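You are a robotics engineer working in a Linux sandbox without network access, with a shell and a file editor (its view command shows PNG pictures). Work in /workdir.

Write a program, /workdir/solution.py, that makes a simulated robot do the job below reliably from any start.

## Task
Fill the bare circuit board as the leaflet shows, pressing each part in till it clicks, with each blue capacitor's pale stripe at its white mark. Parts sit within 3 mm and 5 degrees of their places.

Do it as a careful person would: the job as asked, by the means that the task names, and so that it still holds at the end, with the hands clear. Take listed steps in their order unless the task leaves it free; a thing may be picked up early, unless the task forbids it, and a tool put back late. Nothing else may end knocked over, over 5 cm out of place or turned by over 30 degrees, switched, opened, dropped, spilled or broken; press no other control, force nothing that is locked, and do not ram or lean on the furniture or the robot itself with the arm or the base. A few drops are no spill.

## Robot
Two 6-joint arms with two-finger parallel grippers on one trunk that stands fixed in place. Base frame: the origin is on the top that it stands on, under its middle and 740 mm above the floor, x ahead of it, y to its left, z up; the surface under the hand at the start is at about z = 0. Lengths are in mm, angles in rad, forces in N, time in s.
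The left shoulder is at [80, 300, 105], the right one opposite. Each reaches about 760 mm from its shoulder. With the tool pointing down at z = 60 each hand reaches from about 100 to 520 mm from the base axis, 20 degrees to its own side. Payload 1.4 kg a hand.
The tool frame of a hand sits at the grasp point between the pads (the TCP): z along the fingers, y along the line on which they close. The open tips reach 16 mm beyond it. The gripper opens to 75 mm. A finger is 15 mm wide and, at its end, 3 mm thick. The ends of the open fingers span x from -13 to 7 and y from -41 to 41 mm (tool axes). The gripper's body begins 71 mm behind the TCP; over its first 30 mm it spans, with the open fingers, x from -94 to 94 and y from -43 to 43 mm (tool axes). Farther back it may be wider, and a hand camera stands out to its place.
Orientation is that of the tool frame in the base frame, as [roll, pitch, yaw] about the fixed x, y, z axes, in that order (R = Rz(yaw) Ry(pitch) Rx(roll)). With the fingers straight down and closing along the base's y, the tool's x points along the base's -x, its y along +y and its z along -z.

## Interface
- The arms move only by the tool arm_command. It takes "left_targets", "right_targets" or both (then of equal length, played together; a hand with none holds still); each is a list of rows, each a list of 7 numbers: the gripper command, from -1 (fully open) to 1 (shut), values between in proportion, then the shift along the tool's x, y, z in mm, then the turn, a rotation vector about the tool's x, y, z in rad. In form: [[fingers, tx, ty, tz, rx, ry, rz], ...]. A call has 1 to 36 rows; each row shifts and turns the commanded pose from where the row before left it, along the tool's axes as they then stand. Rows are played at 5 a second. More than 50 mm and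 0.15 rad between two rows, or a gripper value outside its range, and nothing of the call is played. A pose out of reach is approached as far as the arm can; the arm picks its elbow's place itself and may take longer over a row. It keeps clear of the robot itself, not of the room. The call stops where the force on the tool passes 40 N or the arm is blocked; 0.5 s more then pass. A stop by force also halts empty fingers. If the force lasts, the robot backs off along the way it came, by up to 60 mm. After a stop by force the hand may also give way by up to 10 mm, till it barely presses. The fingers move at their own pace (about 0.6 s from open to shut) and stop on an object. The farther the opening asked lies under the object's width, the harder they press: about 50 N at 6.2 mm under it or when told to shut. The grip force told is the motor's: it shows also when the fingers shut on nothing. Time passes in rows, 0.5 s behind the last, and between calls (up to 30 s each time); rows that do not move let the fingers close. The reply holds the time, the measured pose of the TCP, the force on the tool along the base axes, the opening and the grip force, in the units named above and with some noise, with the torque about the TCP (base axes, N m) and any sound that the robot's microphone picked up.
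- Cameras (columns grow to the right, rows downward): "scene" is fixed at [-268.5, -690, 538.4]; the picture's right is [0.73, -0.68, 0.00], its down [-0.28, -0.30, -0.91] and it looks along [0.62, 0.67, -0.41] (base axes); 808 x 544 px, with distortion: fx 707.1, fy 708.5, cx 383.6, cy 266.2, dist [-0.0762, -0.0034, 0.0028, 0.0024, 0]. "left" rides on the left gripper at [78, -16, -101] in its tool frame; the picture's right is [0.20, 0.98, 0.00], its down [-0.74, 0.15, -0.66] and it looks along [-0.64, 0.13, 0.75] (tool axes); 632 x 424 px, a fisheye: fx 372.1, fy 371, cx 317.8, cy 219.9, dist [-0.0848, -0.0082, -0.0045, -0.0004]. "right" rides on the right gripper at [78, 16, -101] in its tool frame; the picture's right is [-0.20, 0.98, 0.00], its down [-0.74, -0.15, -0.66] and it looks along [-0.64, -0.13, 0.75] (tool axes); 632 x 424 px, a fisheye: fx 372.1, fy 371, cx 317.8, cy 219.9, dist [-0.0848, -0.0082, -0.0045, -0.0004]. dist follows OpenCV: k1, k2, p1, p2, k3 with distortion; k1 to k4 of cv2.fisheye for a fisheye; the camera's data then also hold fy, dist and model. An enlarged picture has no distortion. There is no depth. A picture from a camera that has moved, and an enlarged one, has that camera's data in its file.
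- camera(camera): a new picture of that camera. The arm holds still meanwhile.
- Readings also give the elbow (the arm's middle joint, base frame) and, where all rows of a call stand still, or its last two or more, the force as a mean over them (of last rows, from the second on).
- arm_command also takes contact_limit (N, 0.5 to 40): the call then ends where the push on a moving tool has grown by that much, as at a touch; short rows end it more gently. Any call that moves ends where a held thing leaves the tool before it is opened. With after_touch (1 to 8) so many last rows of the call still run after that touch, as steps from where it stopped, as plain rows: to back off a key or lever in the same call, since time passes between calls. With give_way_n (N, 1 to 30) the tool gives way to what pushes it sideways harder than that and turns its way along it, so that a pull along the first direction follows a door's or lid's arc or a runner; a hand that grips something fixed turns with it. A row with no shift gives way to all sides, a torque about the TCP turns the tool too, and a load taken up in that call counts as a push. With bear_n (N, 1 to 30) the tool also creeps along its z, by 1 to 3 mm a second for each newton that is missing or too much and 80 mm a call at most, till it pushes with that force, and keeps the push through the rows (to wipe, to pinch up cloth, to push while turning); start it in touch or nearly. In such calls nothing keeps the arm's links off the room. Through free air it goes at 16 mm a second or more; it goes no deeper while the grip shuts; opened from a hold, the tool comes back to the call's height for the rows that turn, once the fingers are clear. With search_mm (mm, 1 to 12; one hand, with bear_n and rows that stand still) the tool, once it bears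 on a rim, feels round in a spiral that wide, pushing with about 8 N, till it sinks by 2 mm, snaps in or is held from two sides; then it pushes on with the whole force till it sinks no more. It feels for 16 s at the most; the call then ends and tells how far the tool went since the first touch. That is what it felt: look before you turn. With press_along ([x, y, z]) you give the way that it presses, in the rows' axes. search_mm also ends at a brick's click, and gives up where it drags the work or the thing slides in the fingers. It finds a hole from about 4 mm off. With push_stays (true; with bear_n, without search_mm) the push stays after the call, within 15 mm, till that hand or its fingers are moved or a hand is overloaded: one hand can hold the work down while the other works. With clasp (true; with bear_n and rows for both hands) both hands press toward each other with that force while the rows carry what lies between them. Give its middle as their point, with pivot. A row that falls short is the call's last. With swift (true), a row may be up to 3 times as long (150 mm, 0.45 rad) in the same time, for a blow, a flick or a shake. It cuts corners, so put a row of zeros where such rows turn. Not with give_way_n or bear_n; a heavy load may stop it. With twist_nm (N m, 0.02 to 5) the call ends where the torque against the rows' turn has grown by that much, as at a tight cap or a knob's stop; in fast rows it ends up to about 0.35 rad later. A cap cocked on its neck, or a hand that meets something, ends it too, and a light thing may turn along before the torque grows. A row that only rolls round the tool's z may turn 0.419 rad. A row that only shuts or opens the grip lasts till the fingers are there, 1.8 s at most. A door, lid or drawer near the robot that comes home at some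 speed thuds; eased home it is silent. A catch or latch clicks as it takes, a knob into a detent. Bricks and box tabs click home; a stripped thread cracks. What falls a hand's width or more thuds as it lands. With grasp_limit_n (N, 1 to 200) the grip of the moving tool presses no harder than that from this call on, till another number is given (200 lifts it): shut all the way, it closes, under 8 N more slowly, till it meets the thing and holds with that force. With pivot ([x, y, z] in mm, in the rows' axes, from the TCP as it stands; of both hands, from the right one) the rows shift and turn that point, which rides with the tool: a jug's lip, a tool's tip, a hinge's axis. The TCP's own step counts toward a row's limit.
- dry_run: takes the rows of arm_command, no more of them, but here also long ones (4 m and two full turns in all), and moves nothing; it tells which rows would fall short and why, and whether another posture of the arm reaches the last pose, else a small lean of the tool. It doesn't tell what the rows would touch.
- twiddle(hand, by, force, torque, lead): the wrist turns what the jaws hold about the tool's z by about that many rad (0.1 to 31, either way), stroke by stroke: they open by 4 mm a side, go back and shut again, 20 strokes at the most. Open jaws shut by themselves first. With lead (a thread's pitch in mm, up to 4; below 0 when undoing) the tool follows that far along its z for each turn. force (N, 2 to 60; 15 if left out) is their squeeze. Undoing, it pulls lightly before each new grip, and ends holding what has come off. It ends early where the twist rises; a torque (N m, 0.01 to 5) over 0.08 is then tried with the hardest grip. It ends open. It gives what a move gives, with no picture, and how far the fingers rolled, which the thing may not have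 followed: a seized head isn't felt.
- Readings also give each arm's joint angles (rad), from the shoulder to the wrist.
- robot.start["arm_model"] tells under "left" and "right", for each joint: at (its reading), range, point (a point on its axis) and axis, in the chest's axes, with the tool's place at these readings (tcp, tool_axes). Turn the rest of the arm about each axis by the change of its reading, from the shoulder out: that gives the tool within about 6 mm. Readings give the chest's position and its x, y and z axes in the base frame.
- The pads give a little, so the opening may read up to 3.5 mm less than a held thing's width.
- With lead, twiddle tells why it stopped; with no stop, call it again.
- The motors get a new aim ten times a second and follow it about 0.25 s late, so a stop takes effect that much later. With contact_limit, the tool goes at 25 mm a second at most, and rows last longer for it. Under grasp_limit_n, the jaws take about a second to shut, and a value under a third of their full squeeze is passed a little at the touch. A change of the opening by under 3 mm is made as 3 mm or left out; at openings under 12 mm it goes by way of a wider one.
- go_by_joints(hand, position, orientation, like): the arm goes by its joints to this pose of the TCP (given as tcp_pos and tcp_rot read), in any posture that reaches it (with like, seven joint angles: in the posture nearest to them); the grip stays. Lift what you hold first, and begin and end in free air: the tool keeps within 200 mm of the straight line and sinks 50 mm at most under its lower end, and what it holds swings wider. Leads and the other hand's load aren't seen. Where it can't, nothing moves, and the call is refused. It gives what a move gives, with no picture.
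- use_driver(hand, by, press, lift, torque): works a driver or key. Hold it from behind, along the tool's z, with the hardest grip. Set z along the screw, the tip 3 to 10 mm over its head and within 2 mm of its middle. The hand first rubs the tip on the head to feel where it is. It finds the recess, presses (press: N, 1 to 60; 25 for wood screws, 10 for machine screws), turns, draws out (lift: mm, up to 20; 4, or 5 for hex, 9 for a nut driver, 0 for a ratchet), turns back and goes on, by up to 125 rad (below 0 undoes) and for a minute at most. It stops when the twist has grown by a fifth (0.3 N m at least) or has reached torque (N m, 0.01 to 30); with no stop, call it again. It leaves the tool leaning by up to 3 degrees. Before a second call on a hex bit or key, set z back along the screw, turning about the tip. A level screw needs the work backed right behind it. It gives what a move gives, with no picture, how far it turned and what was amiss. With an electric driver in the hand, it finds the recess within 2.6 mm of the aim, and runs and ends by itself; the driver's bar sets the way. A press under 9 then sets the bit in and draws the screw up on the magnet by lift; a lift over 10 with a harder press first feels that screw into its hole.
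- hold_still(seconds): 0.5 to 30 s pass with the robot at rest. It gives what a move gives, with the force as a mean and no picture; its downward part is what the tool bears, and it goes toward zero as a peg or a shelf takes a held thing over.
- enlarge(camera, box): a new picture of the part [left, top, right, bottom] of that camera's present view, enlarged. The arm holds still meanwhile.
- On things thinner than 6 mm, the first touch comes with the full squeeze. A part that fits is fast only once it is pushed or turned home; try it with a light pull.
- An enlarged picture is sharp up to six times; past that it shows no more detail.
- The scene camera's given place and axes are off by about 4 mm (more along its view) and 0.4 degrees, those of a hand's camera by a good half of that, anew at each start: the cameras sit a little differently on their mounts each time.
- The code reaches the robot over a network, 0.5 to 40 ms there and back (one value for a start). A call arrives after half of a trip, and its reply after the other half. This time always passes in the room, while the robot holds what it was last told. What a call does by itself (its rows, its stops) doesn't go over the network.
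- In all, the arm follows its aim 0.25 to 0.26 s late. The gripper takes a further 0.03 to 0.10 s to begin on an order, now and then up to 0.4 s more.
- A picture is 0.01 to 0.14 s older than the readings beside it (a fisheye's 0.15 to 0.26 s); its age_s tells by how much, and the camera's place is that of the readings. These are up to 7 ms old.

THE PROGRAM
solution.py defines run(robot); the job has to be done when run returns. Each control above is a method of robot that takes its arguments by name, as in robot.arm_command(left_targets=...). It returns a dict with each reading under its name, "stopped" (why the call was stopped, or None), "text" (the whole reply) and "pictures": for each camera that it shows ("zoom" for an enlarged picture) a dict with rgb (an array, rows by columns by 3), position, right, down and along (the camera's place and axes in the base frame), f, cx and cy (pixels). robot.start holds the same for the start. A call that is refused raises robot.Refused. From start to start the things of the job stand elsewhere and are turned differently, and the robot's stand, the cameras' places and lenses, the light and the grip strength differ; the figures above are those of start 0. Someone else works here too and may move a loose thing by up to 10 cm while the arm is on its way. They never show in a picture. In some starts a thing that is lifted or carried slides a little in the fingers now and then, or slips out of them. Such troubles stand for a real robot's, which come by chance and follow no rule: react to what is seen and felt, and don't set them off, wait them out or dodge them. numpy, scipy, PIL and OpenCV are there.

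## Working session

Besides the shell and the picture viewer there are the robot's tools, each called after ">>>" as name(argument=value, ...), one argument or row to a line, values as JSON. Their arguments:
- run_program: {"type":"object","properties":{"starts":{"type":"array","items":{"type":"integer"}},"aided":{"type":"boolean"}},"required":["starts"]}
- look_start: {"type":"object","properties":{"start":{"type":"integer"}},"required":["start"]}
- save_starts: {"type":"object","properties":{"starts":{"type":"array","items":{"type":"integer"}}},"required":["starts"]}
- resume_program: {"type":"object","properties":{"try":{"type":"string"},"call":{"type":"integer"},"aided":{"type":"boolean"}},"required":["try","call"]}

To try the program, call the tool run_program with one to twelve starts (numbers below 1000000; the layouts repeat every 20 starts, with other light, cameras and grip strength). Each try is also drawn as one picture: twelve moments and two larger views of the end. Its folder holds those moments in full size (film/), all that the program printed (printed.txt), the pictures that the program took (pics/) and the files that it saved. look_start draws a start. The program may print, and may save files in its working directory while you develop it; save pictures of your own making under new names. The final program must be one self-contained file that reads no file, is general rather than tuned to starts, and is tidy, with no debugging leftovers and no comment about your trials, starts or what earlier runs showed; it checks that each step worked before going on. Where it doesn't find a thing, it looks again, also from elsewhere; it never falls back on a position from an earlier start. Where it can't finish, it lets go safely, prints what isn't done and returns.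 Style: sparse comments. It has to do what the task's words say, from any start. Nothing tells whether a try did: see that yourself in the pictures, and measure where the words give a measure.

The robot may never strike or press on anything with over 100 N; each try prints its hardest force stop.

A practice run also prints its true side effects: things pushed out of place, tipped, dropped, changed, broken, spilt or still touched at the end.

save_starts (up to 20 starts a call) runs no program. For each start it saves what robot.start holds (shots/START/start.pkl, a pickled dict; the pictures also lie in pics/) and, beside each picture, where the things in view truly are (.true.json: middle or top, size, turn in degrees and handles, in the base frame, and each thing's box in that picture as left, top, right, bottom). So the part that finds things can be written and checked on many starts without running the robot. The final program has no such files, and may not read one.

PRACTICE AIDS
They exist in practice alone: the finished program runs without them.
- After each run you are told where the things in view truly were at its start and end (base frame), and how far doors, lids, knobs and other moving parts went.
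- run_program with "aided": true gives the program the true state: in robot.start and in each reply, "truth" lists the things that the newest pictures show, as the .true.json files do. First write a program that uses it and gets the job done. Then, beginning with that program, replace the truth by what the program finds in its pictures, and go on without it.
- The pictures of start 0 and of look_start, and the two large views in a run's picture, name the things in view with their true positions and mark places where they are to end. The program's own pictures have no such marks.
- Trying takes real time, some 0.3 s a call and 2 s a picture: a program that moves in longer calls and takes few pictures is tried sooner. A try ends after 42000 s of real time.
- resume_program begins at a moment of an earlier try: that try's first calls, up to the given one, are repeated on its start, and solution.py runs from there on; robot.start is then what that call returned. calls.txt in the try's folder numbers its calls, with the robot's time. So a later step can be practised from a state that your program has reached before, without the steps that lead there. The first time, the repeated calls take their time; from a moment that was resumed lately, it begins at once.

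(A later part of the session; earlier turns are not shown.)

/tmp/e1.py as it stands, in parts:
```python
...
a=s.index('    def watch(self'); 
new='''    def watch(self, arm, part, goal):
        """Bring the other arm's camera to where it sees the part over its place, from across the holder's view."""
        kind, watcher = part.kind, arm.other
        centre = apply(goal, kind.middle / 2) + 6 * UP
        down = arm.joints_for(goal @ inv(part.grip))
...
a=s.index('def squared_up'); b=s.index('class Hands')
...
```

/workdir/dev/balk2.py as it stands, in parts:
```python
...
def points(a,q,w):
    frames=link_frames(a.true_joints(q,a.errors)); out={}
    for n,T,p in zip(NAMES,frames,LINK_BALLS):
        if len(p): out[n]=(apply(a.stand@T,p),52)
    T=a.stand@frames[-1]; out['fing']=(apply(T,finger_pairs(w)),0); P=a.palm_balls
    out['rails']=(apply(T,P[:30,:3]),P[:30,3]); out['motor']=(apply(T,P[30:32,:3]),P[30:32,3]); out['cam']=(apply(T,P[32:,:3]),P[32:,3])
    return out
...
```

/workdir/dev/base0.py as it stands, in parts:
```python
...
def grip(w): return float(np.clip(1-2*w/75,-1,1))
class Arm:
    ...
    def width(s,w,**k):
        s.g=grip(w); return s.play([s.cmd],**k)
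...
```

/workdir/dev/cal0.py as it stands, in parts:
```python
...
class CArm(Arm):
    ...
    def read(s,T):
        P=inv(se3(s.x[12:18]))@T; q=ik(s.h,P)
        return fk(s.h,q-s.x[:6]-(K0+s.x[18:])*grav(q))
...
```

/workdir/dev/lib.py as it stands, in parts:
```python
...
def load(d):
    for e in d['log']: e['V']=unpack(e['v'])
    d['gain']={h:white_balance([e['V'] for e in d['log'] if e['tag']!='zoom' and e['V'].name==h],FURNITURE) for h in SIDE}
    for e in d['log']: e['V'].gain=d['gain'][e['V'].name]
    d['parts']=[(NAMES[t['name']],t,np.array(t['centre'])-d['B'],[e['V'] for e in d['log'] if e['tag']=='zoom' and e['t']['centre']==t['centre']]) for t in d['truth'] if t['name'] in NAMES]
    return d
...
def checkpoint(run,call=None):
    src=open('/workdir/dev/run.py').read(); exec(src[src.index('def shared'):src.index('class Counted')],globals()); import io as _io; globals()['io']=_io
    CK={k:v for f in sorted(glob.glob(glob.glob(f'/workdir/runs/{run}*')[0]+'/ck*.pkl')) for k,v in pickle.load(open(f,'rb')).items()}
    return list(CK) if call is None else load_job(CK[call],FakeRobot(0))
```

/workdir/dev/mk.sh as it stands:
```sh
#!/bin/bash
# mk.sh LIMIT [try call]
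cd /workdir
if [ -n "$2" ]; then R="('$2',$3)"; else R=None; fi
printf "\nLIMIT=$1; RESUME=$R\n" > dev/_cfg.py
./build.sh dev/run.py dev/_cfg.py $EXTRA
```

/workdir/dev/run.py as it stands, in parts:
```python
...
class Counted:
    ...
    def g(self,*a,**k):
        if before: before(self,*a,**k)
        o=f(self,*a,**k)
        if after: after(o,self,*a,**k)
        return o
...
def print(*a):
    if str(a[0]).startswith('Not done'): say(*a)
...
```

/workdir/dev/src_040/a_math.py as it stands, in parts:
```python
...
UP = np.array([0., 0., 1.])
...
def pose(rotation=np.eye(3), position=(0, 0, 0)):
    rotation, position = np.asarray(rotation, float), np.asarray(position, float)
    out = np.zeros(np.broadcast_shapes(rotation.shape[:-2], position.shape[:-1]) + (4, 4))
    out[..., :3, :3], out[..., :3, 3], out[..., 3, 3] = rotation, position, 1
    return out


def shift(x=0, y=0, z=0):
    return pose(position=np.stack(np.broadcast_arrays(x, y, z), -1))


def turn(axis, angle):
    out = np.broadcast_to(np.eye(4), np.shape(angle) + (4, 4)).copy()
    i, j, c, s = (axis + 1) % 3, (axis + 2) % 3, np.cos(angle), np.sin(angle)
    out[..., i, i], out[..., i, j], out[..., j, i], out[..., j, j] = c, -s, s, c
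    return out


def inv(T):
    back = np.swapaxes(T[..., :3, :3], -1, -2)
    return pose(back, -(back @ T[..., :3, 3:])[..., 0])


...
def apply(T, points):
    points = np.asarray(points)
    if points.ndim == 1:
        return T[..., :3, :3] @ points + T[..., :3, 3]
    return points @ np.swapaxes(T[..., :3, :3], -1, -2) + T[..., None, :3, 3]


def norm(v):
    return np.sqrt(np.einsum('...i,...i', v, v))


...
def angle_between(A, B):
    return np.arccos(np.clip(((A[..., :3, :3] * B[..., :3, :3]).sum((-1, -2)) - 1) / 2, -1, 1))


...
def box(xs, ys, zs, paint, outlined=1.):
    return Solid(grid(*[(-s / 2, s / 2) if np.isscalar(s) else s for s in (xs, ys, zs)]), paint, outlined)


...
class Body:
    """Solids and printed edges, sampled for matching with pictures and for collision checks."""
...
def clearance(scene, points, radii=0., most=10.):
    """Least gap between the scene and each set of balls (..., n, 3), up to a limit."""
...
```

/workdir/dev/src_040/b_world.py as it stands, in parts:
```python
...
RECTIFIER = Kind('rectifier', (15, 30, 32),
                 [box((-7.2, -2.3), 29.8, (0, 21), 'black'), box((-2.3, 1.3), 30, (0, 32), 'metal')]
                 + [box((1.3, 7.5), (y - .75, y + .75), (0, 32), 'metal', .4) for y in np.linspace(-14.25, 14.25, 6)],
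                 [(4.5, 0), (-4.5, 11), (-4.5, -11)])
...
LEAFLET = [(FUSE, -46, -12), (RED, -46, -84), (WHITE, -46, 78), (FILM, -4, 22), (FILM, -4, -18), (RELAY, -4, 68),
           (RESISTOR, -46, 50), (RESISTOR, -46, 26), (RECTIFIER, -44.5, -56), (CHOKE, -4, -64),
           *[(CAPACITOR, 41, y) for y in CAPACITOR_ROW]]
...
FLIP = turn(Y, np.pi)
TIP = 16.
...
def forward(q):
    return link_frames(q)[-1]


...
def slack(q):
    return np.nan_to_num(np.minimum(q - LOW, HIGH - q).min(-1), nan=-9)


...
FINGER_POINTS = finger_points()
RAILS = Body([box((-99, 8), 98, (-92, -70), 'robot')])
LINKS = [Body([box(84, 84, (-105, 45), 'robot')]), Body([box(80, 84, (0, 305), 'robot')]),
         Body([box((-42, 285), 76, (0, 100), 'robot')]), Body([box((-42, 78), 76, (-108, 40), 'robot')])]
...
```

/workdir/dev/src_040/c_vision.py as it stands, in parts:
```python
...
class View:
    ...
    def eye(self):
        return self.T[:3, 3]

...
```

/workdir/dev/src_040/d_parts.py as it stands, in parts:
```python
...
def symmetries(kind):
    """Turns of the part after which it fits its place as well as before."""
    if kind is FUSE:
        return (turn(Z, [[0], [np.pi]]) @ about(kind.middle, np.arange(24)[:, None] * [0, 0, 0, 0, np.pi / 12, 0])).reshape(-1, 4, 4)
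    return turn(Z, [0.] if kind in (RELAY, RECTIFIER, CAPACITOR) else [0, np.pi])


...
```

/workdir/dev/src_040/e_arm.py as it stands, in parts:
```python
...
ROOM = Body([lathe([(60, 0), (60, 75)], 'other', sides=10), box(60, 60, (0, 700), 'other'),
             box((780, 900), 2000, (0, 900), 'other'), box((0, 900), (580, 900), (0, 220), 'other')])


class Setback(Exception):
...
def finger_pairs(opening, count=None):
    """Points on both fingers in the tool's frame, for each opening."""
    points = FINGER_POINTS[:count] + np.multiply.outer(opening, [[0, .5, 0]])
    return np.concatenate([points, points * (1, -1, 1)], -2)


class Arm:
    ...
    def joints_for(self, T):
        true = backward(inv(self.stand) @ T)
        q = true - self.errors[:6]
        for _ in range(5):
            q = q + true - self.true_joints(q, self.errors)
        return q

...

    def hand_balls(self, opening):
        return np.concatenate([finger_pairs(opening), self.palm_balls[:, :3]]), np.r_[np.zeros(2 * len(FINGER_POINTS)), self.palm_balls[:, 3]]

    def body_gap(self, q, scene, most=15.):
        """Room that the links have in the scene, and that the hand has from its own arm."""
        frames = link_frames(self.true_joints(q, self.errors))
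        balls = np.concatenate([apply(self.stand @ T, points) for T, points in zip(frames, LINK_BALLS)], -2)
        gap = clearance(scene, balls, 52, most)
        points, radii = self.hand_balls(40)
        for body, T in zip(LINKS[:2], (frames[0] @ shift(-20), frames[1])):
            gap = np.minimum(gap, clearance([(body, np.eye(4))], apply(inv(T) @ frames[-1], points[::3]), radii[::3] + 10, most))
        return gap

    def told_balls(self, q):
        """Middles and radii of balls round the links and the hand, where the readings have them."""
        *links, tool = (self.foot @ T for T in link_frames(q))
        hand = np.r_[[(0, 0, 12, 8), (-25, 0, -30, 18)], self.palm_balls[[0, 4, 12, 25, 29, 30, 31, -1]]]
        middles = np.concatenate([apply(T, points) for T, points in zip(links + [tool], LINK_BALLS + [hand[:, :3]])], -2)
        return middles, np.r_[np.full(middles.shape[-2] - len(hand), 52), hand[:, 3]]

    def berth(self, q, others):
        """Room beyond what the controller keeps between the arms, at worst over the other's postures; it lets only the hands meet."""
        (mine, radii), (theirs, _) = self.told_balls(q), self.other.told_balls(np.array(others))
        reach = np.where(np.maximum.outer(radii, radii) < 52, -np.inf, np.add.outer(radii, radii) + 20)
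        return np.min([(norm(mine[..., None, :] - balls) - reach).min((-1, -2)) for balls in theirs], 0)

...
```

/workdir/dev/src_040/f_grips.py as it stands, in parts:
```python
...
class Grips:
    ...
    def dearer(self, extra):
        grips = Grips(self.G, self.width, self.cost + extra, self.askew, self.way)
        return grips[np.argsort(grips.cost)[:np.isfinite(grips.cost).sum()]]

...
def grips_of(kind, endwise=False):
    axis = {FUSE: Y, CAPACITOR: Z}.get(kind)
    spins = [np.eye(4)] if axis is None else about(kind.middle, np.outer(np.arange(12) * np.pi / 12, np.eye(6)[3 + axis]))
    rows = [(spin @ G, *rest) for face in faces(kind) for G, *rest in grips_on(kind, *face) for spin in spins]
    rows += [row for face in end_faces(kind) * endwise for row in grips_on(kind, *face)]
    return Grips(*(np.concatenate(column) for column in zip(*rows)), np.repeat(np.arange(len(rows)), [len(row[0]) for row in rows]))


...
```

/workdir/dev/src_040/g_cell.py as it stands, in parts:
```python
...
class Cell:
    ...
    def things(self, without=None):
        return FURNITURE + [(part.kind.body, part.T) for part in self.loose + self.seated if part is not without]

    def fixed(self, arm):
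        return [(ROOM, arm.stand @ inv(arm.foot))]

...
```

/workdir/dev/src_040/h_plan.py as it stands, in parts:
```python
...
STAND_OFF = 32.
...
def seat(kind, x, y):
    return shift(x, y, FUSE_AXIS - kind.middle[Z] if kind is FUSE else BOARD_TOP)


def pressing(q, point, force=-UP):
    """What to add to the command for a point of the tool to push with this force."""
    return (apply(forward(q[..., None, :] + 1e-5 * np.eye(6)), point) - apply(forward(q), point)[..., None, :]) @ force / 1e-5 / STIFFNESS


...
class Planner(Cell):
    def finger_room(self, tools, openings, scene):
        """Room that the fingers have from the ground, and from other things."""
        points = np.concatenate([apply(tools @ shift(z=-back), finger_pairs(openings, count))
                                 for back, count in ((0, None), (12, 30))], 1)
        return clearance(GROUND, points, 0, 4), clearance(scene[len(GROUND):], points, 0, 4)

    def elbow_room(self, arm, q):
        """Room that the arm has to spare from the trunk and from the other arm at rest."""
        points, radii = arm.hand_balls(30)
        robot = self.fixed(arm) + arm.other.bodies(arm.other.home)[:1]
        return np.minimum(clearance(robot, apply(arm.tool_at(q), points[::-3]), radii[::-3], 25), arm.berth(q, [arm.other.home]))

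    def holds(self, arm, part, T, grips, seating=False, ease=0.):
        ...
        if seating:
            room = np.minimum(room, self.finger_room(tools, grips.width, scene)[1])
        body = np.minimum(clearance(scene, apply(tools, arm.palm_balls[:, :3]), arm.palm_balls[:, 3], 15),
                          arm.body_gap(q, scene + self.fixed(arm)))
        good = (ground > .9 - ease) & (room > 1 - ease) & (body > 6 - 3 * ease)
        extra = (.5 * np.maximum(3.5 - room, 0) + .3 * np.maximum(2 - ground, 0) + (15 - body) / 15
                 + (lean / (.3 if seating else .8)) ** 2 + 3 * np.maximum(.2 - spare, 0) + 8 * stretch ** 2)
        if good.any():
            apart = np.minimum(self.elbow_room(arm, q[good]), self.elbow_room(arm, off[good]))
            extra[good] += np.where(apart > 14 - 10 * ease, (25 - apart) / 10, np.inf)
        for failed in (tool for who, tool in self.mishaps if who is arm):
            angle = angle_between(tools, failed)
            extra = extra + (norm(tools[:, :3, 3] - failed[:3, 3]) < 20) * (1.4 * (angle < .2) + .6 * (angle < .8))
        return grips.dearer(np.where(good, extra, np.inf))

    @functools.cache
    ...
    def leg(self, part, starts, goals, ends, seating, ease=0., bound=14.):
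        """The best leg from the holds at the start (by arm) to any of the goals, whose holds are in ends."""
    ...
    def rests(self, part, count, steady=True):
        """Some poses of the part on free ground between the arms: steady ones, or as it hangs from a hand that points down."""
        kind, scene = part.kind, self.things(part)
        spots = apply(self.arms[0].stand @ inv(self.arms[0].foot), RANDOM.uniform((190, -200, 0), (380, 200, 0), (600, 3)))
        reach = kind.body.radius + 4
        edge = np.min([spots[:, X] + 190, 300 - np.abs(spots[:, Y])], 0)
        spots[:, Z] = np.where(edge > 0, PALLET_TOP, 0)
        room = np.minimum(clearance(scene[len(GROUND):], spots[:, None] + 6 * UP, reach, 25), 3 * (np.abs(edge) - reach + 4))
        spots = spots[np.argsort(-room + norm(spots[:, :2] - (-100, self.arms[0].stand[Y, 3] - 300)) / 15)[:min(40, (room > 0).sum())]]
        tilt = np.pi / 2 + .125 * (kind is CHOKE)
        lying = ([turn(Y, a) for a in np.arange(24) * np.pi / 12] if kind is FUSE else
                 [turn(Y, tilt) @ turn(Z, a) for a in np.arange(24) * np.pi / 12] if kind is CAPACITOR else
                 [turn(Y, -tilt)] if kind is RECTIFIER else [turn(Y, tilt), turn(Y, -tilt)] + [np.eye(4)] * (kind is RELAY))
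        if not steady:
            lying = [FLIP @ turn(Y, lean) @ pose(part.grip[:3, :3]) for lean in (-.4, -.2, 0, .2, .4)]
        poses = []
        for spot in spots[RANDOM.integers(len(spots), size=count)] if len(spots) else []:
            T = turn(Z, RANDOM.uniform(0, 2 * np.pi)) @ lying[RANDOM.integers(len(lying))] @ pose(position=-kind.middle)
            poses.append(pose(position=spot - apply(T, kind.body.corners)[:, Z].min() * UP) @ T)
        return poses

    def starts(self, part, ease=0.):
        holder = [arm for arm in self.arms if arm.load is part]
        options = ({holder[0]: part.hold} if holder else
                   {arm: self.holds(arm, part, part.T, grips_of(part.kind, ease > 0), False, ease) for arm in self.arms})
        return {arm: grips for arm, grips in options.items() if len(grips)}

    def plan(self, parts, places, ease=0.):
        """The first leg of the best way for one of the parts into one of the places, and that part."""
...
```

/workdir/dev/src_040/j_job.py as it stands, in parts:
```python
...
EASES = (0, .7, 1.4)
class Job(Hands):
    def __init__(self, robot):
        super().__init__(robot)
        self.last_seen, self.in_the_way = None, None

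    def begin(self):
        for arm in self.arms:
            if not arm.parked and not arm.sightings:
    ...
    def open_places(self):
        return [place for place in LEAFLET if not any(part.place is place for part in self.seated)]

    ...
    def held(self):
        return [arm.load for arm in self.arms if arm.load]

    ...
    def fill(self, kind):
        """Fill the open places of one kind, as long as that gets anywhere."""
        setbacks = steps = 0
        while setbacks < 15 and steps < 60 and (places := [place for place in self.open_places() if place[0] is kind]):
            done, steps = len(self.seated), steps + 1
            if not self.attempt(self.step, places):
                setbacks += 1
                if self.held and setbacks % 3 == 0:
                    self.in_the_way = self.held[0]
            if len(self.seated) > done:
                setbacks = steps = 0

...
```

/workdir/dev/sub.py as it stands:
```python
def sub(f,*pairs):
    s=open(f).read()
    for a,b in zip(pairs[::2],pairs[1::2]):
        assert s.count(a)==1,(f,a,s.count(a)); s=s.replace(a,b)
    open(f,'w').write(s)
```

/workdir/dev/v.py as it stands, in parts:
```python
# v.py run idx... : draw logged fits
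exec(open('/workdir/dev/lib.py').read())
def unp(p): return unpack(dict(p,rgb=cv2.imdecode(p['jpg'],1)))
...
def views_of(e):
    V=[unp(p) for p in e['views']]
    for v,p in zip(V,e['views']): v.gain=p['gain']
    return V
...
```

```bash
cd /workdir && cat > dev/why.py <<'E'
__name__='x'; exec(open('/workdir/dev/v.py').read())
np.set_printoptions(precision=2,suppress=True,linewidth=200)
def why(self,arm,part,ease):
    grips=grips_of(part.kind,ease>0); tools=part.T@grips.G; lean=np.arccos(np.clip(-tools[:,Z,Z],-1,1)); k=lean<1.1
    grips,tools,lean=grips[k],tools[k],lean[k]
    q=arm.joints_for(tools); off=arm.joints_for(tools@shift(z=-STAND_OFF)); spare=np.minimum(slack(q),slack(off))
    scene=self.things(part); ground,room=self.finger_room(tools,grips.width+5-2*ease,scene)
    fit=(ground>.9-ease)&(room>1-ease); k=fit&(spare>.06-.035*ease)
    print(arm.name,ease,'n',len(grips),'fingers',fit.sum(),'reach',k.sum(),end=' ')
    if not k.any(): print(); return
    grips,tools,lean,q,off,spare,ground,room=(v[k] for v in (grips,tools,lean,q,off,spare,ground,room))
    body=np.minimum(clearance(scene,apply(tools,arm.palm_balls[:,:3]),arm.palm_balls[:,3],15),arm.body_gap(q,scene+self.fixed(arm)))
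    body2=arm.body_gap(off,scene+self.fixed(arm))
    apart=np.minimum(self.elbow_room(arm,q),self.elbow_room(arm,off)); be=np.minimum(arm.berth(q,[arm.other.home]),arm.berth(off,[arm.other.home]))
    print('body',(body>6-3*ease).sum(),'apart',((body>6-3*ease)&(apart>14-10*ease)).sum())
    for w in dict.fromkeys(grips.way):
        i=np.flatnonzero(grips.way==w); i=i[np.argmax(np.minimum(np.minimum(body,body2),apart)[i])]
        print('   way',w,f'w{grips.width[i]:.0f} cost{grips.cost[i]:.1f} lean{lean[i]:.2f} body{body[i]:.0f}/{body2[i]:.0f} apart{apart[i]:.0f} berth{be[i]:.0f} spare{spare[i]:.2f} g{ground[i]:.1f} r{room[i]:.1f}',q[i])
if len(sys.argv)>3:
    job=checkpoint(sys.argv[1],int(sys.argv[2]))
    for part in job.loose:
        if sys.argv[3] in part.kind.name:
            print(part.T)
            for arm in job.arms:
                for ease in (0,1.4): why(job,arm,part,ease)
E
python dev/why.py 040_start164 595 rect
```

```text
[[  -0.56    0.63   -0.53 -195.47]
 [   0.      0.64    0.77 -290.82]
 [   0.83    0.43   -0.37   20.  ]
 [   0.      0.      0.      1.  ]]
left 0 n 1769 fingers 289 reach 22 body 0 apart 0
   way 100 w30 cost2.2 lean1.01 body-20/-34 apart-99 berth-99 spare0.68 g1.4 r4.0 [-1.57  1.09  0.78  0.62  0.83  0.28]
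left 1.4 n 2228 fingers 542 reach 84 body 45 apart 9
   way 100 w30 cost2.0 lean1.01 body-21/-35 apart-97 berth-97 spare0.68 g-0.2 r4.0 [-1.57  1.08  0.81  0.6   0.83  0.28]
   way 152 w38 cost2.0 lean0.38 body15/15 apart-57 berth-57 spare0.17 g1.3 r4.0 [-1.29  1.14  0.53  1.08  0.05  1.88]
   way 153 w38 cost2.0 lean0.48 body15/15 apart-26 berth-26 spare0.25 g1.8 r4.0 [-1.21  1.03  0.81  0.84 -0.24  1.81]
   way 181 w38 cost2.0 lean0.89 body-8/15 apart25 berth32 spare0.75 g4.0 r4.0 [-1.21  0.96  0.96  0.6  -0.75 -1.26]
   way 182 w38 cost2.0 lean0.67 body14/15 apart14 berth14 spare0.73 g1.5 r4.0 [-1.28  1.01  0.8   0.77 -0.46 -1.24]
   way 183 w38 cost2.0 lean0.48 body15/15 apart-10 berth-10 spare0.21 g0.4 r4.0 [-1.35  1.27  0.25  1.14 -0.17 -1.21]
right 0 n 1769 fingers 289 reach 83 body 0 apart 0
   way 101 w30 cost1.5 lean0.79 body-1/-23 apart25 berth420 spare0.06 g1.5 r4.0 [-0.2  -1.37  2.93  0.85 -0.06 -0.76]
   way 102 w30 cost0.9 lean0.60 body0/-10 apart25 berth390 spare0.24 g4.0 r4.0 [-0.5  -1.01  2.81  0.85  0.27 -0.5 ]
   way 103 w30 cost2.2 lean0.47 body-6/-21 apart25 berth396 spare0.31 g1.0 r4.0 [-0.54 -0.74  2.75  0.91  0.38 -0.38]
   way 104 w30 cost2.0 lean0.46 body-22/-34 apart25 berth432 spare0.39 g2.7 r4.0 [-0.59 -0.35  2.6   0.97  0.45 -0.22]
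   way 105 w30 cost0.2 lean0.57 body-30/-21 apart25 berth490 spare0.29 g4.0 r4.0 [-0.6   0.03  2.39  1.09  0.47 -0.08]
   way 106 w30 cost0.4 lean0.75 body-5/2 apart25 berth504 spare0.13 g1.0 r4.0 [-0.58  0.34  2.19  1.27  0.47  0.04]
   way 138 w30 cost0.3 lean0.60 body-26/-48 apart25 berth432 spare0.09 g1.1 r4.0 [ 0.48 -1.39  2.96  1.08 -0.26  1.81]
   way 139 w30 cost2.2 lean0.79 body-39/-46 apart25 berth367 spare0.08 g1.6 r4.0 [ 1.34 -0.87  2.97  1.14 -0.77  0.78]
right 1.4 n 2228 fingers 542 reach 239 body 1 apart 1
   way 101 w30 cost0.9 lean0.79 body-2/-21 apart25 berth419 spare0.05 g0.4 r4.0 [-0.16 -1.39  2.94  0.86 -0.09 -0.79]
   way 102 w30 cost1.5 lean0.60 body1/-10 apart25 berth394 spare0.23 g0.9 r4.0 [-0.5  -0.94  2.83  0.77  0.27 -0.5 ]
   way 103 w30 cost0.3 lean0.47 body-7/-21 apart25 berth398 spare0.31 g-0.2 r4.0 [-0.54 -0.7   2.74  0.88  0.38 -0.37]
   way 104 w30 cost1.1 lean0.46 body-21/-33 apart25 berth433 spare0.41 g0.6 r4.0 [-0.58 -0.35  2.61  0.95  0.45 -0.23]
   way 105 w30 cost0.1 lean0.57 body-28/-20 apart25 berth491 spare0.31 g1.2 r4.0 [-0.59  0.04  2.4   1.07  0.47 -0.08]
   way 106 w30 cost0.4 lean0.75 body-5/2 apart25 berth504 spare0.13 g1.6 r4.0 [-0.58  0.34  2.19  1.27  0.47  0.04]
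   way 138 w30 cost0.3 lean0.60 body-26/-48 apart25 berth432 spare0.09 g1.7 r4.0 [ 0.48 -1.39  2.96  1.08 -0.26  1.81]
   way 139 w30 cost2.2 lean0.79 body-38/-41 apart25 berth362 spare0.09 g0.9 r4.0 [ 1.42 -0.77  2.96  1.13 -0.76  0.67]
   way 149 w38 cost2.0 lean0.82 body-22/-33 apart25 berth458 spare0.03 g-0.2 r4.0 [-0.04 -1.44  2.93  0.9   0.19  0.66]
   way 150 w38 cost2.0 lean0.60 body-30/-40 apart25 berth449 spare0.22 g-0.2 r4.0 [ 0.29 -1.09  2.84  0.87 -0.16  0.4 ]
   way 151 w38 cost2.0 lean0.43 body-47/-57 apart25 berth418 spare0.35 g-0.0 r4.0 [ 0.42 -0.65  2.7   0.85 -0.31  0.22]
   way 152 w38 cost2.0 lean0.38 body-45/-43 apart25 berth399 spare0.44 g1.3 r4.0 [ 0.46 -0.27  2.53  0.93 -0.36  0.08]
   way 153 w38 cost2.0 lean0.48 body-23/-13 apart25 berth379 spare0.29 g3.5 r4.0 [ 0.47  0.03  2.34  1.1  -0.39 -0.03]
   way 186 w38 cost2.1 lean0.60 body-32/-51 apart25 berth285 spare0.04 g1.0 r4.0 [-0.55 -1.4   2.97  1.09  0.29 -2.02]
```

```bash
cd /workdir && cat > /tmp/h.py <<'E'
exec(open('/workdir/dev/why.py').read())
job=checkpoint('040_start164',595); L,R=job.arms
Q=np.array([[-1.57,1.09,0.78,0.62,0.83,0.28],[-1.29,1.14,0.53,1.08,0.05,1.88],[-1.21,1.03,0.81,0.84,-0.24,1.81],[-1.28,1.01,0.8,0.77,-0.46,-1.24],[-1.35,1.27,0.25,1.14,-0.17,-1.21]])
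for h in ([.12,-.05,1.45,1],[.4,-.05,1.45,1],[.12,-.3,1.45,1],[.12,-.3,1.35,1],[.3,-.3,1.45,1],[.3,-.2,1.35,1],[.3,-.2,1.45,1],[.4,-.3,1.45,1],[.4,-.5,1.45,1.2]):
    q=np.array([-h[0],*h[1:],0,0]); b=R.told_balls(q)[0]
    print(h,L.berth(Q,[q]).round(),(R.foot@forward(q))[:3,3].round(),b.min(0).round(),b.max(0).round())
E
python /tmp/h.py; grep -n "\.home" src/*.py; python - <<'E'
import glob,json
S={}
for f in glob.glob('/workdir/shots/*/pics/*.true.json'):
    j=json.load(open(f)); j=j if isinstance(j,list) else j.get('things',j)
    for t in j:
        n=t['name']
        if any(k in n for k in ('header','capac','relay','resis','rectif','choke','fuse')): continue
        S.setdefault(n,set()).add(str((t.get('centre') or t.get('top'),t.get('size'))))
for n,v in S.items(): print(n,len(v),list(v)[:4])
E
```

```text
[0.12, -0.05, 1.45, 1] [-98. -33. -25.  13.  -5.] [ 425. -344.  263.] [  57. -384.  185.] [ 441. -299.  474.]
[0.4, -0.05, 1.45, 1] [-95. -33. -23.  16.  -3.] [ 399. -443.  263.] [  58. -484.  185.] [ 424. -299.  474.]
[0.12, -0.3, 1.45, 1] [-106.  -19.   -7.   22.   11.] [ 376. -338.  344.] [ -20. -375.  181.] [ 386. -291.  529.]
[0.12, -0.3, 1.35, 1] [-106.  -19.   -7.   22.   11.] [ 375. -338.  381.] [ -25. -373.  181.] [ 386. -290.  553.]
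[0.3, -0.3, 1.45, 1] [-107.  -19.   -7.   22.   10.] [ 364. -394.  344.] [ -17. -426.  181.] [ 374. -276.  529.]
[0.3, -0.2, 1.35, 1] [-104.  -25.  -14.   19.    6.] [ 388. -402.  350.] [   8. -433.  183.] [ 398. -284.  536.]
[0.3, -0.2, 1.45, 1] [-104.  -25.  -14.   19.    6.] [ 385. -401.  313.] [  12. -436.  183.] [ 394. -285.  510.]
[0.4, -0.3, 1.45, 1] [-107.  -19.   -7.   22.   10.] [ 353. -424.  344.] [ -14. -453.  181.] [ 362. -269.  529.]
[0.4, -0.5, 1.45, 1.2] [-104.   -8.    5.   27.   14.] [ 276. -392.  360.] [ -68. -420.  175.] [ 286. -246.  545.]
src/e_arm.py:79:        self.home = np.array([.12 * self.side, -.05, 1.45, 1., 0, 0])
src/e_arm.py:98:        return np.abs(self.aim - self.home).max() < .02
src/g_cell.py:41:            arm.travel(arm.home, self.obstacles(arm))
src/h_plan.py:41:        robot = self.fixed(arm) + arm.other.bodies(arm.other.home)[:1]
src/h_plan.py:42:        return np.minimum(clearance(robot, apply(arm.tool_at(q), points[::-3]), radii[::-3], 25), arm.berth(q, [arm.other.home]))
bare board 8 ['([353.0, -70.0, 38.0], [190.0, 130.0, 14.0])', '([403.0, -70.0, 38.0], [190.0, 130.0, 14.0])', '([403.0, -120.0, 38.0], [190.0, 130.0, 14.0])', '([403.0, -20.0, 38.0], [190.0, 130.0, 14.0])']
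board kit pallet 8 ['([493.0, -120.0, 20.0], [600.0, 560.0, 39.0])', '([493.0, 80.0, 20.0], [600.0, 560.0, 39.0])', '([443.0, -120.0, 20.0], [600.0, 560.0, 39.0])', '([443.0, 30.0, 20.0], [600.0, 560.0, 39.0])']
leaflet 2 ['([664.0, 30.0, 148.0], [420.0, 193.0, 265.0])', '([664.0, -70.0, 148.0], [420.0, 193.0, 265.0])']
```

```bash
cd /workdir && cat dev/plantest.py dev/nearplan.py; ls runs/*/found.pkl; for d in runs/0[34]*; do ls $d/ck*.pkl 2>/dev/null | head -1; done | tr '\n' ' '
```

```text
exec(open('/workdir/dev/lib.py').read())
cv2.setNumThreads(1)
import multiprocessing as mp
def cells():
    for s in (0,2): c,d=restore(f'runs/020_start{s}/found.pkl',s); c.__class__=Planner; yield s,c
    F=pickle.load(open('dev/fits.pkl','rb'))
    for d in datasets():
        c=Planner(FakeRobot(int(d['id'])%20)); c.surveyed=True
        for a in c.arms: vars(a).update(d['arms'][a.name]); a.errors[18:]=0; a.q=a.aim=a.home; a.opening=a.width=0
        c.loose=[Part(BY[v[7]],v[0]) for (i,n),v in F.items() if i==d['id']]; yield d['id'],c
def job(n):
    s,c=C[n]; S=f'{s}:'; todo=list(LEAFLET); fails=0
    while todo:
        kind=todo[0][0]; parts=[p for p in c.loose if p.kind is kind]; places=[p for p in todo if p[0] is kind]
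        if not parts: todo.pop(0); continue
        t0=time.process_time(); leg,p=c.plan(parts,places)
        if not leg: leg,p=c.plan(parts,places,.7); S+=' E'
        dt=time.process_time()-t0
        if leg is None: S+=f' [{kind.name[:3]} NONE {[len(g) for q in parts for g in c.starts(q).values()]} {dt:.0f}s]'; todo.pop(0); c.loose.remove(parts[0]); continue
        S+=f" {kind.name[:3]}:{leg.giver.name[0]}{leg.taker.name[0] if leg.taker else ''}{'' if leg.place else '>put'} {leg.cost:.1f}"+(f'/{dt:.0f}s' if dt>3 else ''); p.T=leg.goal
        if leg.place: todo.remove(leg.place); c.loose.remove(p); c.seated.append(p)
        else:
            fails+=1
            if fails>12: break
    return S
if __name__=='__main__':
    t0=time.time(); print({k.name[:3]:len(grips_of(k)) for k in KINDS},time.time()-t0); C=list(cells())
    for S in mp.get_context('fork').Pool(2).imap(job,[int(a) for a in sys.argv[1:]] or range(len(C))): print(S,flush=True)
exec(open('/workdir/dev/lib.py').read())
cv2.setNumThreads(1)
import multiprocessing as mp
def cell(B):
    c=Job(FakeRobot(0)); c.surveyed=True
    for a in c.arms: a.base=shift(-B[0],-B[1])@a.foot; a.q=a.aim=a.home; a.opening=a.width=0
    return c
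cases=[((353,-70),FUSE,(125,-171)),((403,-70),RECTIFIER,(186,-252)),((403,-70),RESISTOR,(232,2)),((403,-70),CHOKE,(164,-35)),((353,-70),RED,(175,-117)),((403,-70),FUSE,(190,-310)),((403,30),RELAY,(185,215)),((403,-20),RED,(195,-259)),((353,-70),CAPACITOR,(125,0)),((353,-70),WHITE,(125,20))]
def job(n):
    B,kind,p=cases[n]; c=cell(B); S=f'{kind.name}{p}:'; R=np.random.default_rng(n)
    for rep in range(5):
        part=Part(kind,np.eye(4)); T=c.rests(part,1)[0]; m=apply(T,kind.middle); xy=np.array(p)-B
        T=shift(*(xy-m[:2]))@T; T=shift(z=(15 if xy[0]>-190 else 0)-apply(T,kind.body.corners)[:,2].min())@T; part.T=T; c.loose=[part]
        t=time.process_time()
        for ease in EASES:
            leg,_=c.plan([part],[q for q in LEAFLET if q[0] is kind],ease)
            if leg: break
        S+=f" | e{ease} "+(f"{leg.giver.name[0]}{leg.taker.name[0] if leg.taker else ''}{'' if leg.place else '>put'} {leg.cost:.1f} room{c.elbow_room(leg.giver,leg.giver.joints_for((T@leg.first.G)[None]))[0]:.0f}" if leg else f'NONE{[len(g) for g in c.starts(part,1.4).values()]}')+f' {time.process_time()-t:.0f}s'
    return S
for S in mp.get_context('fork').Pool(2).imap(job,range(len(cases))): print(S,flush=True)
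runs/020_start1/found.pkl
runs/032_start100/ck.pkl runs/033_start100/ck.pkl runs/034_start100/ck.pkl runs/037_start116/ck00.pkl runs/037_start117/ck00.pkl runs/037_start119/ck00.pkl runs/037_start133/ck00.pkl runs/037_start135/ck00.pkl runs/037_start138/ck00.pkl runs/038_start140/ck00.pkl runs/038_start153/ck00.pkl runs/039_start140/ck00.pkl runs/039_start153/ck00.pkl runs/040_start161/ck00.pkl runs/040_start162/ck00.pkl runs/040_start163/ck00.pkl runs/040_start164/ck00.pkl runs/040_start165/ck00.pkl runs/040_start166/ck00.pkl 
```

```bash
cd /workdir && cat > /tmp/e.py <<'E'
exec(open('dev/sub.py').read())
sub('src/b_world.py', "LINKS = [Body([box(84, 84, (-105, 45), 'robot')]), ", "LINKS = [Body([box(84, 84, (-105, -40), 'robot'), box((-42, 60), 84, (-40, 45), 'robot')]), ")
sub('src/e_arm.py', """box((0, 900), (580, 900), (0, 220), 'other')])
""", """box((0, 900), (580, 900), (0, 220), 'other')]
            + [box((24, 96), (y - 100, y + 100), (0, 20), 'other') for y in (300, -300)])
""", """        points, radii = self.hand_balls(40)
        for body, T in zip(LINKS[:2], (frames[0] @ shift(-20), frames[1])):
            gap = np.minimum(gap, clearance([(body, np.eye(4))], apply(inv(T) @ frames[-1], points[::3]), radii[::3] + 10, most))
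""", """        points, radii = self.hand_balls(40, 5)
        for body, T in zip(LINKS[:2], (frames[0] @ shift(-20), frames[1])):
            gap = np.minimum(gap, clearance([(body, np.eye(4))], apply(inv(T) @ frames[-1], points), radii + 10, most))
""", """    def hand_balls(self, opening):
        return np.concatenate([finger_pairs(opening), self.palm_balls[:, :3]]), np.r_[np.zeros(2 * len(FINGER_POINTS)), self.palm_balls[:, 3]]
""", """    def hand_balls(self, opening, thin=1):
        fingers = finger_pairs(opening)[::thin]
        return np.concatenate([fingers, self.palm_balls[:, :3]]), np.r_[np.zeros(len(fingers)), self.palm_balls[:, 3]]
""")
sub('src/h_plan.py', """        points, radii = arm.hand_balls(30)
""", """        points, radii = arm.hand_balls(30, 5)
""", "points[::-3]), radii[::-3], 25)", "points), radii, 25)",
"""            apart = np.minimum(self.elbow_room(arm, q[good]), self.elbow_room(arm, off[good]))
""", """            apart = np.min([self.elbow_room(arm, q[good]), self.elbow_room(arm, off[good]), 2 * arm.body_gap(off[good], [])], 0)
""", """        for failed in (tool for who, tool in self.mishaps if who is arm):
            angle = angle_between(tools, failed)
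            extra = extra + (norm(tools[:, :3, 3] - failed[:3, 3]) < 20) * (1.4 * (angle < .2) + .6 * (angle < .8))
        return grips.dearer(np.where(good, extra, np.inf))
""", """        shunned = 0
        for failed in (tool for who, tool in self.mishaps if who is arm):
            angle = angle_between(tools, failed)
            shunned += (norm(tools[:, :3, 3] - failed[:3, 3]) < 20) * (1.4 * (angle < .2) + .6 * (angle < .8))
        return grips.dearer(np.where(good & (shunned < 7), extra + shunned, np.inf))
""")
sub('src/j_job.py', """        else:
            self.in_the_way = None
            if not self.held:
""", """        else:
            self.in_the_way, self.mishaps = None, []
            if not self.held:
""", "setbacks < 15 and steps < 60", "setbacks < 24 and steps < 90")
E
python /tmp/e.py; dev/mk.sh 0; cat > /tmp/h.py <<'E'
exec(open('/workdir/dev/why.py').read())
def show(leg): return leg and f"{leg.giver.name[0]}{leg.taker.name[0] if leg.taker else ''}{'' if leg.place else '>put'} {leg.cost:.1f} way{leg.first.way}"
job=checkpoint('040_start164',595); part=[p for p in job.loose if p.kind is RECTIFIER][0]
for ease in EASES*2:
    t=time.time(); leg,_=job.plan([part],[LEAFLET[8]],ease); print(ease,{a.name:len(g) for a,g in job.starts(part,ease).items()},show(leg),round(time.time()-t))
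for run,c in (('040_start162',729),('040_start163',677),('037_start116',611)):
    job=checkpoint(run,c); part=job.held[0]; arm=[a for a in job.arms if a.load][0]; g=part.hold
    print(run,arm.name,'askew',g.askew,'w',g.width,'\n',g.G[0][:3])
    for place in job.open_places():
        if place[0] is not part.kind: continue
        for S in symmetries(part.kind):
            tools=seat(*place)@S@g.G; q=arm.joints_for(tools); sc=job.things(part)
            print('  ',place[1:],'lean',np.arccos(-tools[:,2,2]),'y',tools[:,2,1],'slack',slack(q),slack(q+30*pressing(q,TIP*UP)),slack(arm.joints_for(shift(z=16)@tools)),'room',job.finger_room(tools,g.width+3,sc)[1],job.finger_room(tools,g.width,sc)[1],clearance(sc,apply(tools,arm.palm_balls[:,:3]),arm.palm_balls[:,3],15))
E
python /tmp/h.py; grep -h "plan resis" runs/040_start16[23]/trace.txt
```

```text
0 {} None 0
0.7 {} None 0
1.4 {'left': 8} None 5
0 {} None 0
0.7 {} None 0
1.4 {'left': 8} None 4
040_start162 right askew [1.44] w [14.] 
 [[  0.04  -0.04   1.   -11.18]
 [ -0.02   1.     0.05  -0.69]
 [ -1.    -0.02   0.04   7.31]]
   (-46, 50) lean [1.61] y [-0.02] slack [-0.4] [0.06] [-0.3] room [0.25] [0.28] [-15.25]
   (-46, 50) lean [1.61] y [-0.02] slack [-9.] [-9.] [-9.] room [-6.16] [-6.23] [-15.25]
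040_start163 right askew [1.44] w [14.] 
 [[  0.06  -0.01   1.   -10.84]
 [ -0.01   1.     0.01  -0.21]
 [ -1.    -0.02   0.06   6.41]]
   (-46, 26) lean [1.63] y [-0.02] slack [-0.08] [0.24] [-0.02] room [-0.68] [-0.66] [-12.69]
   (-46, 26) lean [1.63] y [-0.02] slack [-9.] [-9.] [-9.] room [-1.45] [-1.48] [-12.69]
037_start116 left askew [1.7] w [14.] 
 [[-0.05  0.02 -1.   10.26]
 [ 0.02 -1.   -0.02  0.33]
 [-1.   -0.02  0.05 13.07]]
   (-46, 50) lean [1.62] y [-0.02] slack [-9.] [-9.] [-9.] room [-4.93] [-4.96] [-19.31]
   (-46, 50) lean [1.62] y [-0.02] slack [-0.24] [0.19] [-0.16] room [4.] [4.] [-19.31]
   (-46, 26) lean [1.62] y [-0.02] slack [-9.] [-9.] [-9.] room [-1.26] [-1.3] [-19.31]
   (-46, 26) lean [1.62] y [-0.02] slack [-0.18] [0.21] [-0.11] room [4.] [4.] [-19.31]
593 plan resistor 0 l>put 2.1 21s
608 plan resistor 0.7 l>put 0.9 13s
615 plan resistor 0 lr 5.1 6s
622 plan resistor 0.7 lr 3.0 2s
635 plan resistor 0.7 r 0.9 0s
700 plan resistor 0 None 0s
700 plan resistor 0.7 lr>put 3.4 9s
712 plan resistor 0.7 lr>put 1.3 6s
729 plan resistor 0.7 None 4s
729 plan resistor 1.4 None 4s
740 plan resistor 0 lr 6.1 7s
755 plan resistor 0.7 lr 1.8 1s
771 plan resistor 0.7 r 0.0 0s
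562 plan resistor 0 None 0s
562 plan resistor 0.7 l>put 2.9 14s
575 plan resistor 0.7 lr>put 1.8 6s
588 plan resistor 0.7 None 3s
588 plan resistor 1.4 r>put 0.6 7s
597 plan resistor 0 rl 4.3 6s
608 plan resistor 0.7 rl 5.6 1s
626 plan resistor 0.7 l 3.2 1s
647 plan resistor 0 None 0s
647 plan resistor 0.7 l>put 4.5 3s
663 plan resistor 0.7 lr>put 1.6 4s
677 plan resistor 0.7 None 3s
677 plan resistor 1.4 None 3s
688 plan resistor 0 rl 4.3 5s
701 plan resistor 0.7 rl 3.4 0s
723 plan resistor 0.7 l 0.9 0s
```

```bash
cd /workdir && cat > /tmp/e.py <<'E'
exec(open('dev/sub.py').read())
sub('src/h_plan.py', """        if not steady:
            lying = [FLIP @ turn(Y, lean) @ pose(part.grip[:3, :3]) for lean in (-.4, -.2, 0, .2, .4)]
        poses = []
""", """        corners, poses = kind.body.corners, []
        if not steady:
            lying = [FLIP @ turn(Y, lean) @ pose(part.grip[:3, :3]) for lean in (-.4, -.2, 0, .2, .4)]
            corners = np.r_[corners, apply(inv(part.grip), finger_pairs(part.hold.width[0]))]
""", "spot - apply(T, kind.body.corners)[:, Z].min() * UP", "spot - apply(T, corners)[:, Z].min() * UP")
E
python /tmp/e.py; dev/mk.sh 1 040_start164 595 && python -c "import solution"; awk '$1>=798 && $1<=890' runs/040_start165/trace.txt | grep -v "slide\|sight" | cut -c1-200
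```

```text
798 plan capacitor 0 lr 1.6 5s
798  pick t=1465
800    fit #112 e0.73 c0.71 [ 0.6  0.4 -0.1  0.2 -0.4  0. ]
803    settle 1.7->0.6 in 2
807    settle 2.0->0.6 in 3
808    width left 0.0 31.0
810    fit #113 e0.74 c0.33 [ 0.7 -0.1 -1.1  0.2  0.6 -0. ]
810 plan capacitor 0.7 lr 1.1 2s
810  hand_over t=1484
814    fit #114 e0.69 c0.14 [ 0.5 -0.1  0.5  0.1 -0.5  0.4] [ 0.  -0.  -0.1 -0.1 -0.1  0.2]
821    settle 2.6->1.5 in 6
830    settle 4.2->3.3 in 8
831    width right 45.9 45.6
832 SETBACK the right hand did not get hold of the capacitor
832  recover t=1518
833    width right 45.9 45.6
835    width left 0.0 30.7
836    fit #115 e0.76 c0.29 [ 0.  -0.   0.  -0.   0.1 -0.1]
836 plan capacitor 0.7 lr 1.1 2s
836  hand_over t=1524
841    fit #116 e0.69 c0.13 [ 0.4  0.1  0.6  0.2 -0.4  0.3] [ 0.   0.   0.   0.  -0.1  0.1]
848    settle 3.3->1.8 in 6
857    settle 4.7->3.0 in 8
858    width right 43.7 43.7
859 SETBACK the right hand did not get hold of the capacitor
859  recover t=1559
860    width right 43.7 43.7
862    width left 0.0 31.0
863    fit #117 e0.76 c0.30 [-0.   0.  -0.   0.   0.1 -0.1]
863 plan capacitor 0.7 lr 1.1 2s
863  hand_over t=1564
868    fit #118 e0.69 c0.15 [ 0.4 -0.3  0.6  0.2 -0.5  0.4] [ 0.  -0.  -0.  -0.  -0.2  0.1]
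873    settle 3.1->1.2 in 4
882    settle 4.0->3.0 in 8
883    width right 43.7 43.7
884 SETBACK the right hand did not get hold of the capacitor
884  recover t=1597
885    width right 43.7 43.7
887    width left 0.0 30.7
888    fit #119 e0.76 c0.28 [-0.   0.   0.   0.   0.2 -0.1]
888  set_aside t=1602
888  put_down t=1602
```

>>> resume_program(
  try="040_start164",
  call=595,
  aided=true,
)

```text
start 164: the program ran to its end; ended at 1343 s after 73 calls; force stops 0; side effects: none; picture: runs/041_start164/film.png
truly, at the start (base frame, mm): cartridge fuse middle [289.0, -92.0, 20.0], turned 139.0 degrees; white header middle [251.0, 86.0, 20.0], turned 0.0 degrees; red header middle [217.0, -148.0, 20.0], turned 112.0 degrees; film capacitor middle [440.0, 170.0, 21.0], turned -13.0 degrees; film capacitor middle [353.0, -257.0, 21.0], turned -19.0 degrees; power relay middle [545.0, 250.0, 28.0], turned -159.0 degrees; cement resistor middle [517.0, 29.0, 20.0], turned -124.0 degrees; cement resistor middle [534.0, 295.0, 5.0], turned -77.0 degrees; finned rectifier middle [201.0, -300.0, 16.0], turned -134.0 degrees; ring choke middle [485.0, -153.0, 28.0], turned -72.0 degrees; electrolytic capacitor middle [535.0, 199.0, 31.0], turned -83.0 degrees; electrolytic capacitor middle [486.0, 111.0, 30.0], turned -99.0 degrees; electrolytic capacitor middle [523.0, -93.0, 31.0], turned -64.0 degrees; electrolytic capacitor middle [470.0, -217.0, 30.0], turned 144.0 degrees; bare board middle [403.0, -20.0, 38.0], turned -90.0 degrees; board kit pallet middle [493.0, -20.0, 20.0], turned -90.0 degrees
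truly, at the end (base frame, mm): cartridge fuse middle [357.0, -32.0, 42.0], turned -90.0 degrees; white header middle [357.0, 58.0, 37.0], turned -90.0 degrees; red header middle [357.0, -104.0, 37.0], turned -90.0 degrees; film capacitor middle [399.0, -38.0, 41.0], turned 90.0 degrees; film capacitor middle [399.0, 2.0, 41.0], turned -90.0 degrees; power relay middle [399.0, 48.0, 41.0], turned -90.0 degrees; cement resistor middle [357.0, 30.0, 43.0], turned 90.0 degrees; cement resistor middle [357.0, 6.0, 43.0], turned -90.0 degrees; finned rectifier middle [358.0, -76.0, 47.0], turned -90.0 degrees; ring choke middle [485.0, -153.0, 28.0], turned -72.0 degrees; electrolytic capacitor middle [535.0, 199.0, 31.0], turned -83.0 degrees; electrolytic capacitor middle [486.0, 111.0, 30.0], turned -99.0 degrees; electrolytic capacitor middle [523.0, -93.0, 31.0], turned -64.0 degrees; electrolytic capacitor middle [470.0, -217.0, 30.0], turned 144.0 degrees; bare board middle [403.0, -20.0, 38.0], turned -90.0 degrees; board kit pallet middle [493.0, -20.0, 20.0], turned -90.0 degrees
9 seated 668 calls 21 s cpu
```

```bash
cd /workdir; grep -v "slide\|sight\|press" runs/041_start164/trace.txt | cut -c1-160 | head -40; cat > /tmp/h.py <<'E'
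exec(open('/workdir/dev/why.py').read())
M=pickle.load(open('/workdir/runs/040_start165/moves.pkl','rb'))
for m in M:
    if 814<=m[0]<=832: print(m[0],m[1],m[-1],m[3],((m[2][-1]-m[3])*1e3).round(0),m[4])
E
python /tmp/h.py
```

```text
595 plan rectifier 0 None 0s
595 plan rectifier 0.7 None 0s
595 plan rectifier 1.4 None 5s
595 SETBACK there is no way to handle the rectifier
595  recover t=0
596    ! left None ["left joints allow a turn about the tool's z of: [1.222, -2.967]"]
596    width left 15.0 15.1
598    ! right None ["right joints allow a turn about the tool's z of: [2.094, -2.094]"]
598    width right 22.0 22.0
598  set_aside t=1221
598  pick t=1221
600    fit #0 e0.85 c0.77 [-0.8  0.1  1.4 -0.1  0.2 -0.2]
606    settle 2.7->0.6 in 5
613    settle 3.3->0.7 in 6
614    width left 0.0 36.4
616    fit #1 e0.63 c0.79 [ 0.   0.5  2.1 -5.3  6.3  0.3]
616  set_aside t=1242
616  put_down t=1242
618    settle 1.5->1.5 in 0
620    width left 45.4 45.4
622    fit #2 e0.62 c0.72 [ 0.3 -0.9  0.9  1.1 -0.3 -1.2]
622 plan rectifier 0 lr 1.9 0s
622  pick t=1255
624    fit #3 e0.65 c0.75 [-0.5 -0.3  0.7 -1.   0.4 -2.2]
629    settle 1.0->1.2 in 4
630    settle 0.4->0.4 in 0
631    width left 0.0 29.2
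633    fit #4 e0.61 c0.71 [ 0.2 -0.4  0.3 -0.7  1.1  0. ]
633 plan rectifier 0.7 lr 1.2 0s
633  hand_over t=1273
637    fit #5 e0.63 c0.63 [-0.4  0.5 -0.7  0.9 -0.6 -0.6] [-0.3 -0.1 -0.3  1.1 -0.6 -0.5]
640    settle 1.2->0.6 in 2
644    settle 1.3->0.8 in 3
645    width right 0.0 14.0
646    width left 38.2 38.2
648    fit #6 e0.55 c0.43 [-1.1  0.7  0.4 -0.8 -0.5  0.4]
649 plan rectifier 0.7 r 0.0 0s
649  insert t=1302
657    fit #9 e0.55 c0.32 [-0.3 -0.7  0.9  1.2 -0.  -0.6] [-0.2 -0.6  1.   1.2  0.  -0.7]
657   peck [-0.8  1.6  9.2] [-0.7  1.6  9.5] [-0.9  1.6  8.9] [ 1.5  0.  -0.4]  2 T(-45.0 -55.0 56.0) tilt 1
815 right follow [ 1.44 -0.65  2.51  0.59 -0.4   0.92] [ -4.   1.  15. -23. -13.  13.] [-0.4  0.5  0.9]
816 right settle [ 1.43 -0.65  2.51  0.58 -0.41  0.93] [ -0.   1.  14. -22. -21.  12.] [-0.9  0.4  0.4]
817 right settle [ 1.44 -0.65  2.52  0.58 -0.41  0.93] [  2.   3.   9. -19. -19.   9.] [ 0.8 -0.1  0.5]
818 right settle [ 1.44 -0.65  2.51  0.57 -0.42  0.93] [  1.   0.   4. -24. -17.   6.] [-0.3  0.  -0.4]
819 right settle [ 1.44 -0.65  2.51  0.57 -0.41  0.93] [  1.   2.   8. -21. -13.   8.] [-0.5 -1.  -0.4]
820 right settle [ 1.44 -0.65  2.51  0.57 -0.41  0.92] [ -3.   1.  14. -17. -11.  11.] [-0.2 -0.7  0.9]
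821 right settle [ 1.44 -0.65  2.51  0.57 -0.41  0.92] [ -3.  -0.  13. -20.  -8.  11.] [ 1.2 -1.6  0.7]
822 right follow [ 1.38 -0.55  2.55  0.43 -0.36  0.97] [ -8.   0.  19. -33. -11.  21.] [-0.9 -0.3 -0.3]
823 right settle [ 1.37 -0.56  2.57  0.43 -0.36  0.98] [ -5.   4.   9. -19. -17.  18.] [-0.5 -0.1  0. ]
824 right settle [ 1.37 -0.56  2.56  0.43 -0.37  0.98] [ -5.   5.   2. -23. -17.  18.] [-0.5 -1.  -0.8]
825 right settle [ 1.37 -0.56  2.56  0.43 -0.37  0.98] [ -6.   6.   9. -24. -11.  13.] [ 0.6 -0.5  0.2]
826 right settle [ 1.38 -0.56  2.56  0.42 -0.37  0.98] [ -9.   5.   8. -22.  -7.  14.] [0.8 0.6 0.4]
827 right settle [ 1.37 -0.56  2.56  0.42 -0.37  0.98] [ -9.   6.   6. -25.  -9.  12.] [0.1 0.5 0.8]
828 right settle [ 1.37 -0.56  2.56  0.42 -0.37  0.97] [-10.   9.   4. -24.  -7.  11.] [ 0.   0.  -0.3]
829 right settle [ 1.38 -0.56  2.56  0.42 -0.37  0.96] [-12.  11.   3. -26.  -3.  17.] [ 0.5 -0.2  0.5]
830 right settle [ 1.37 -0.56  2.56  0.42 -0.37  0.97] [-12.   4.   4. -26.  -4.  24.] [ 0.1 -0.9 -0.2]
831 right set_opening [ 1.37 -0.56  2.56  0.42 -0.36  0.98] [ -9.   4.   3. -26.  -9.  15.] [-1.   0.4 -0.2]
832 right follow [ 1.44 -0.66  2.5   0.61 -0.4   0.91] [  4.  -3.   3. -16. -22.   7.] [ 0.6  0.  -0.8]
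```

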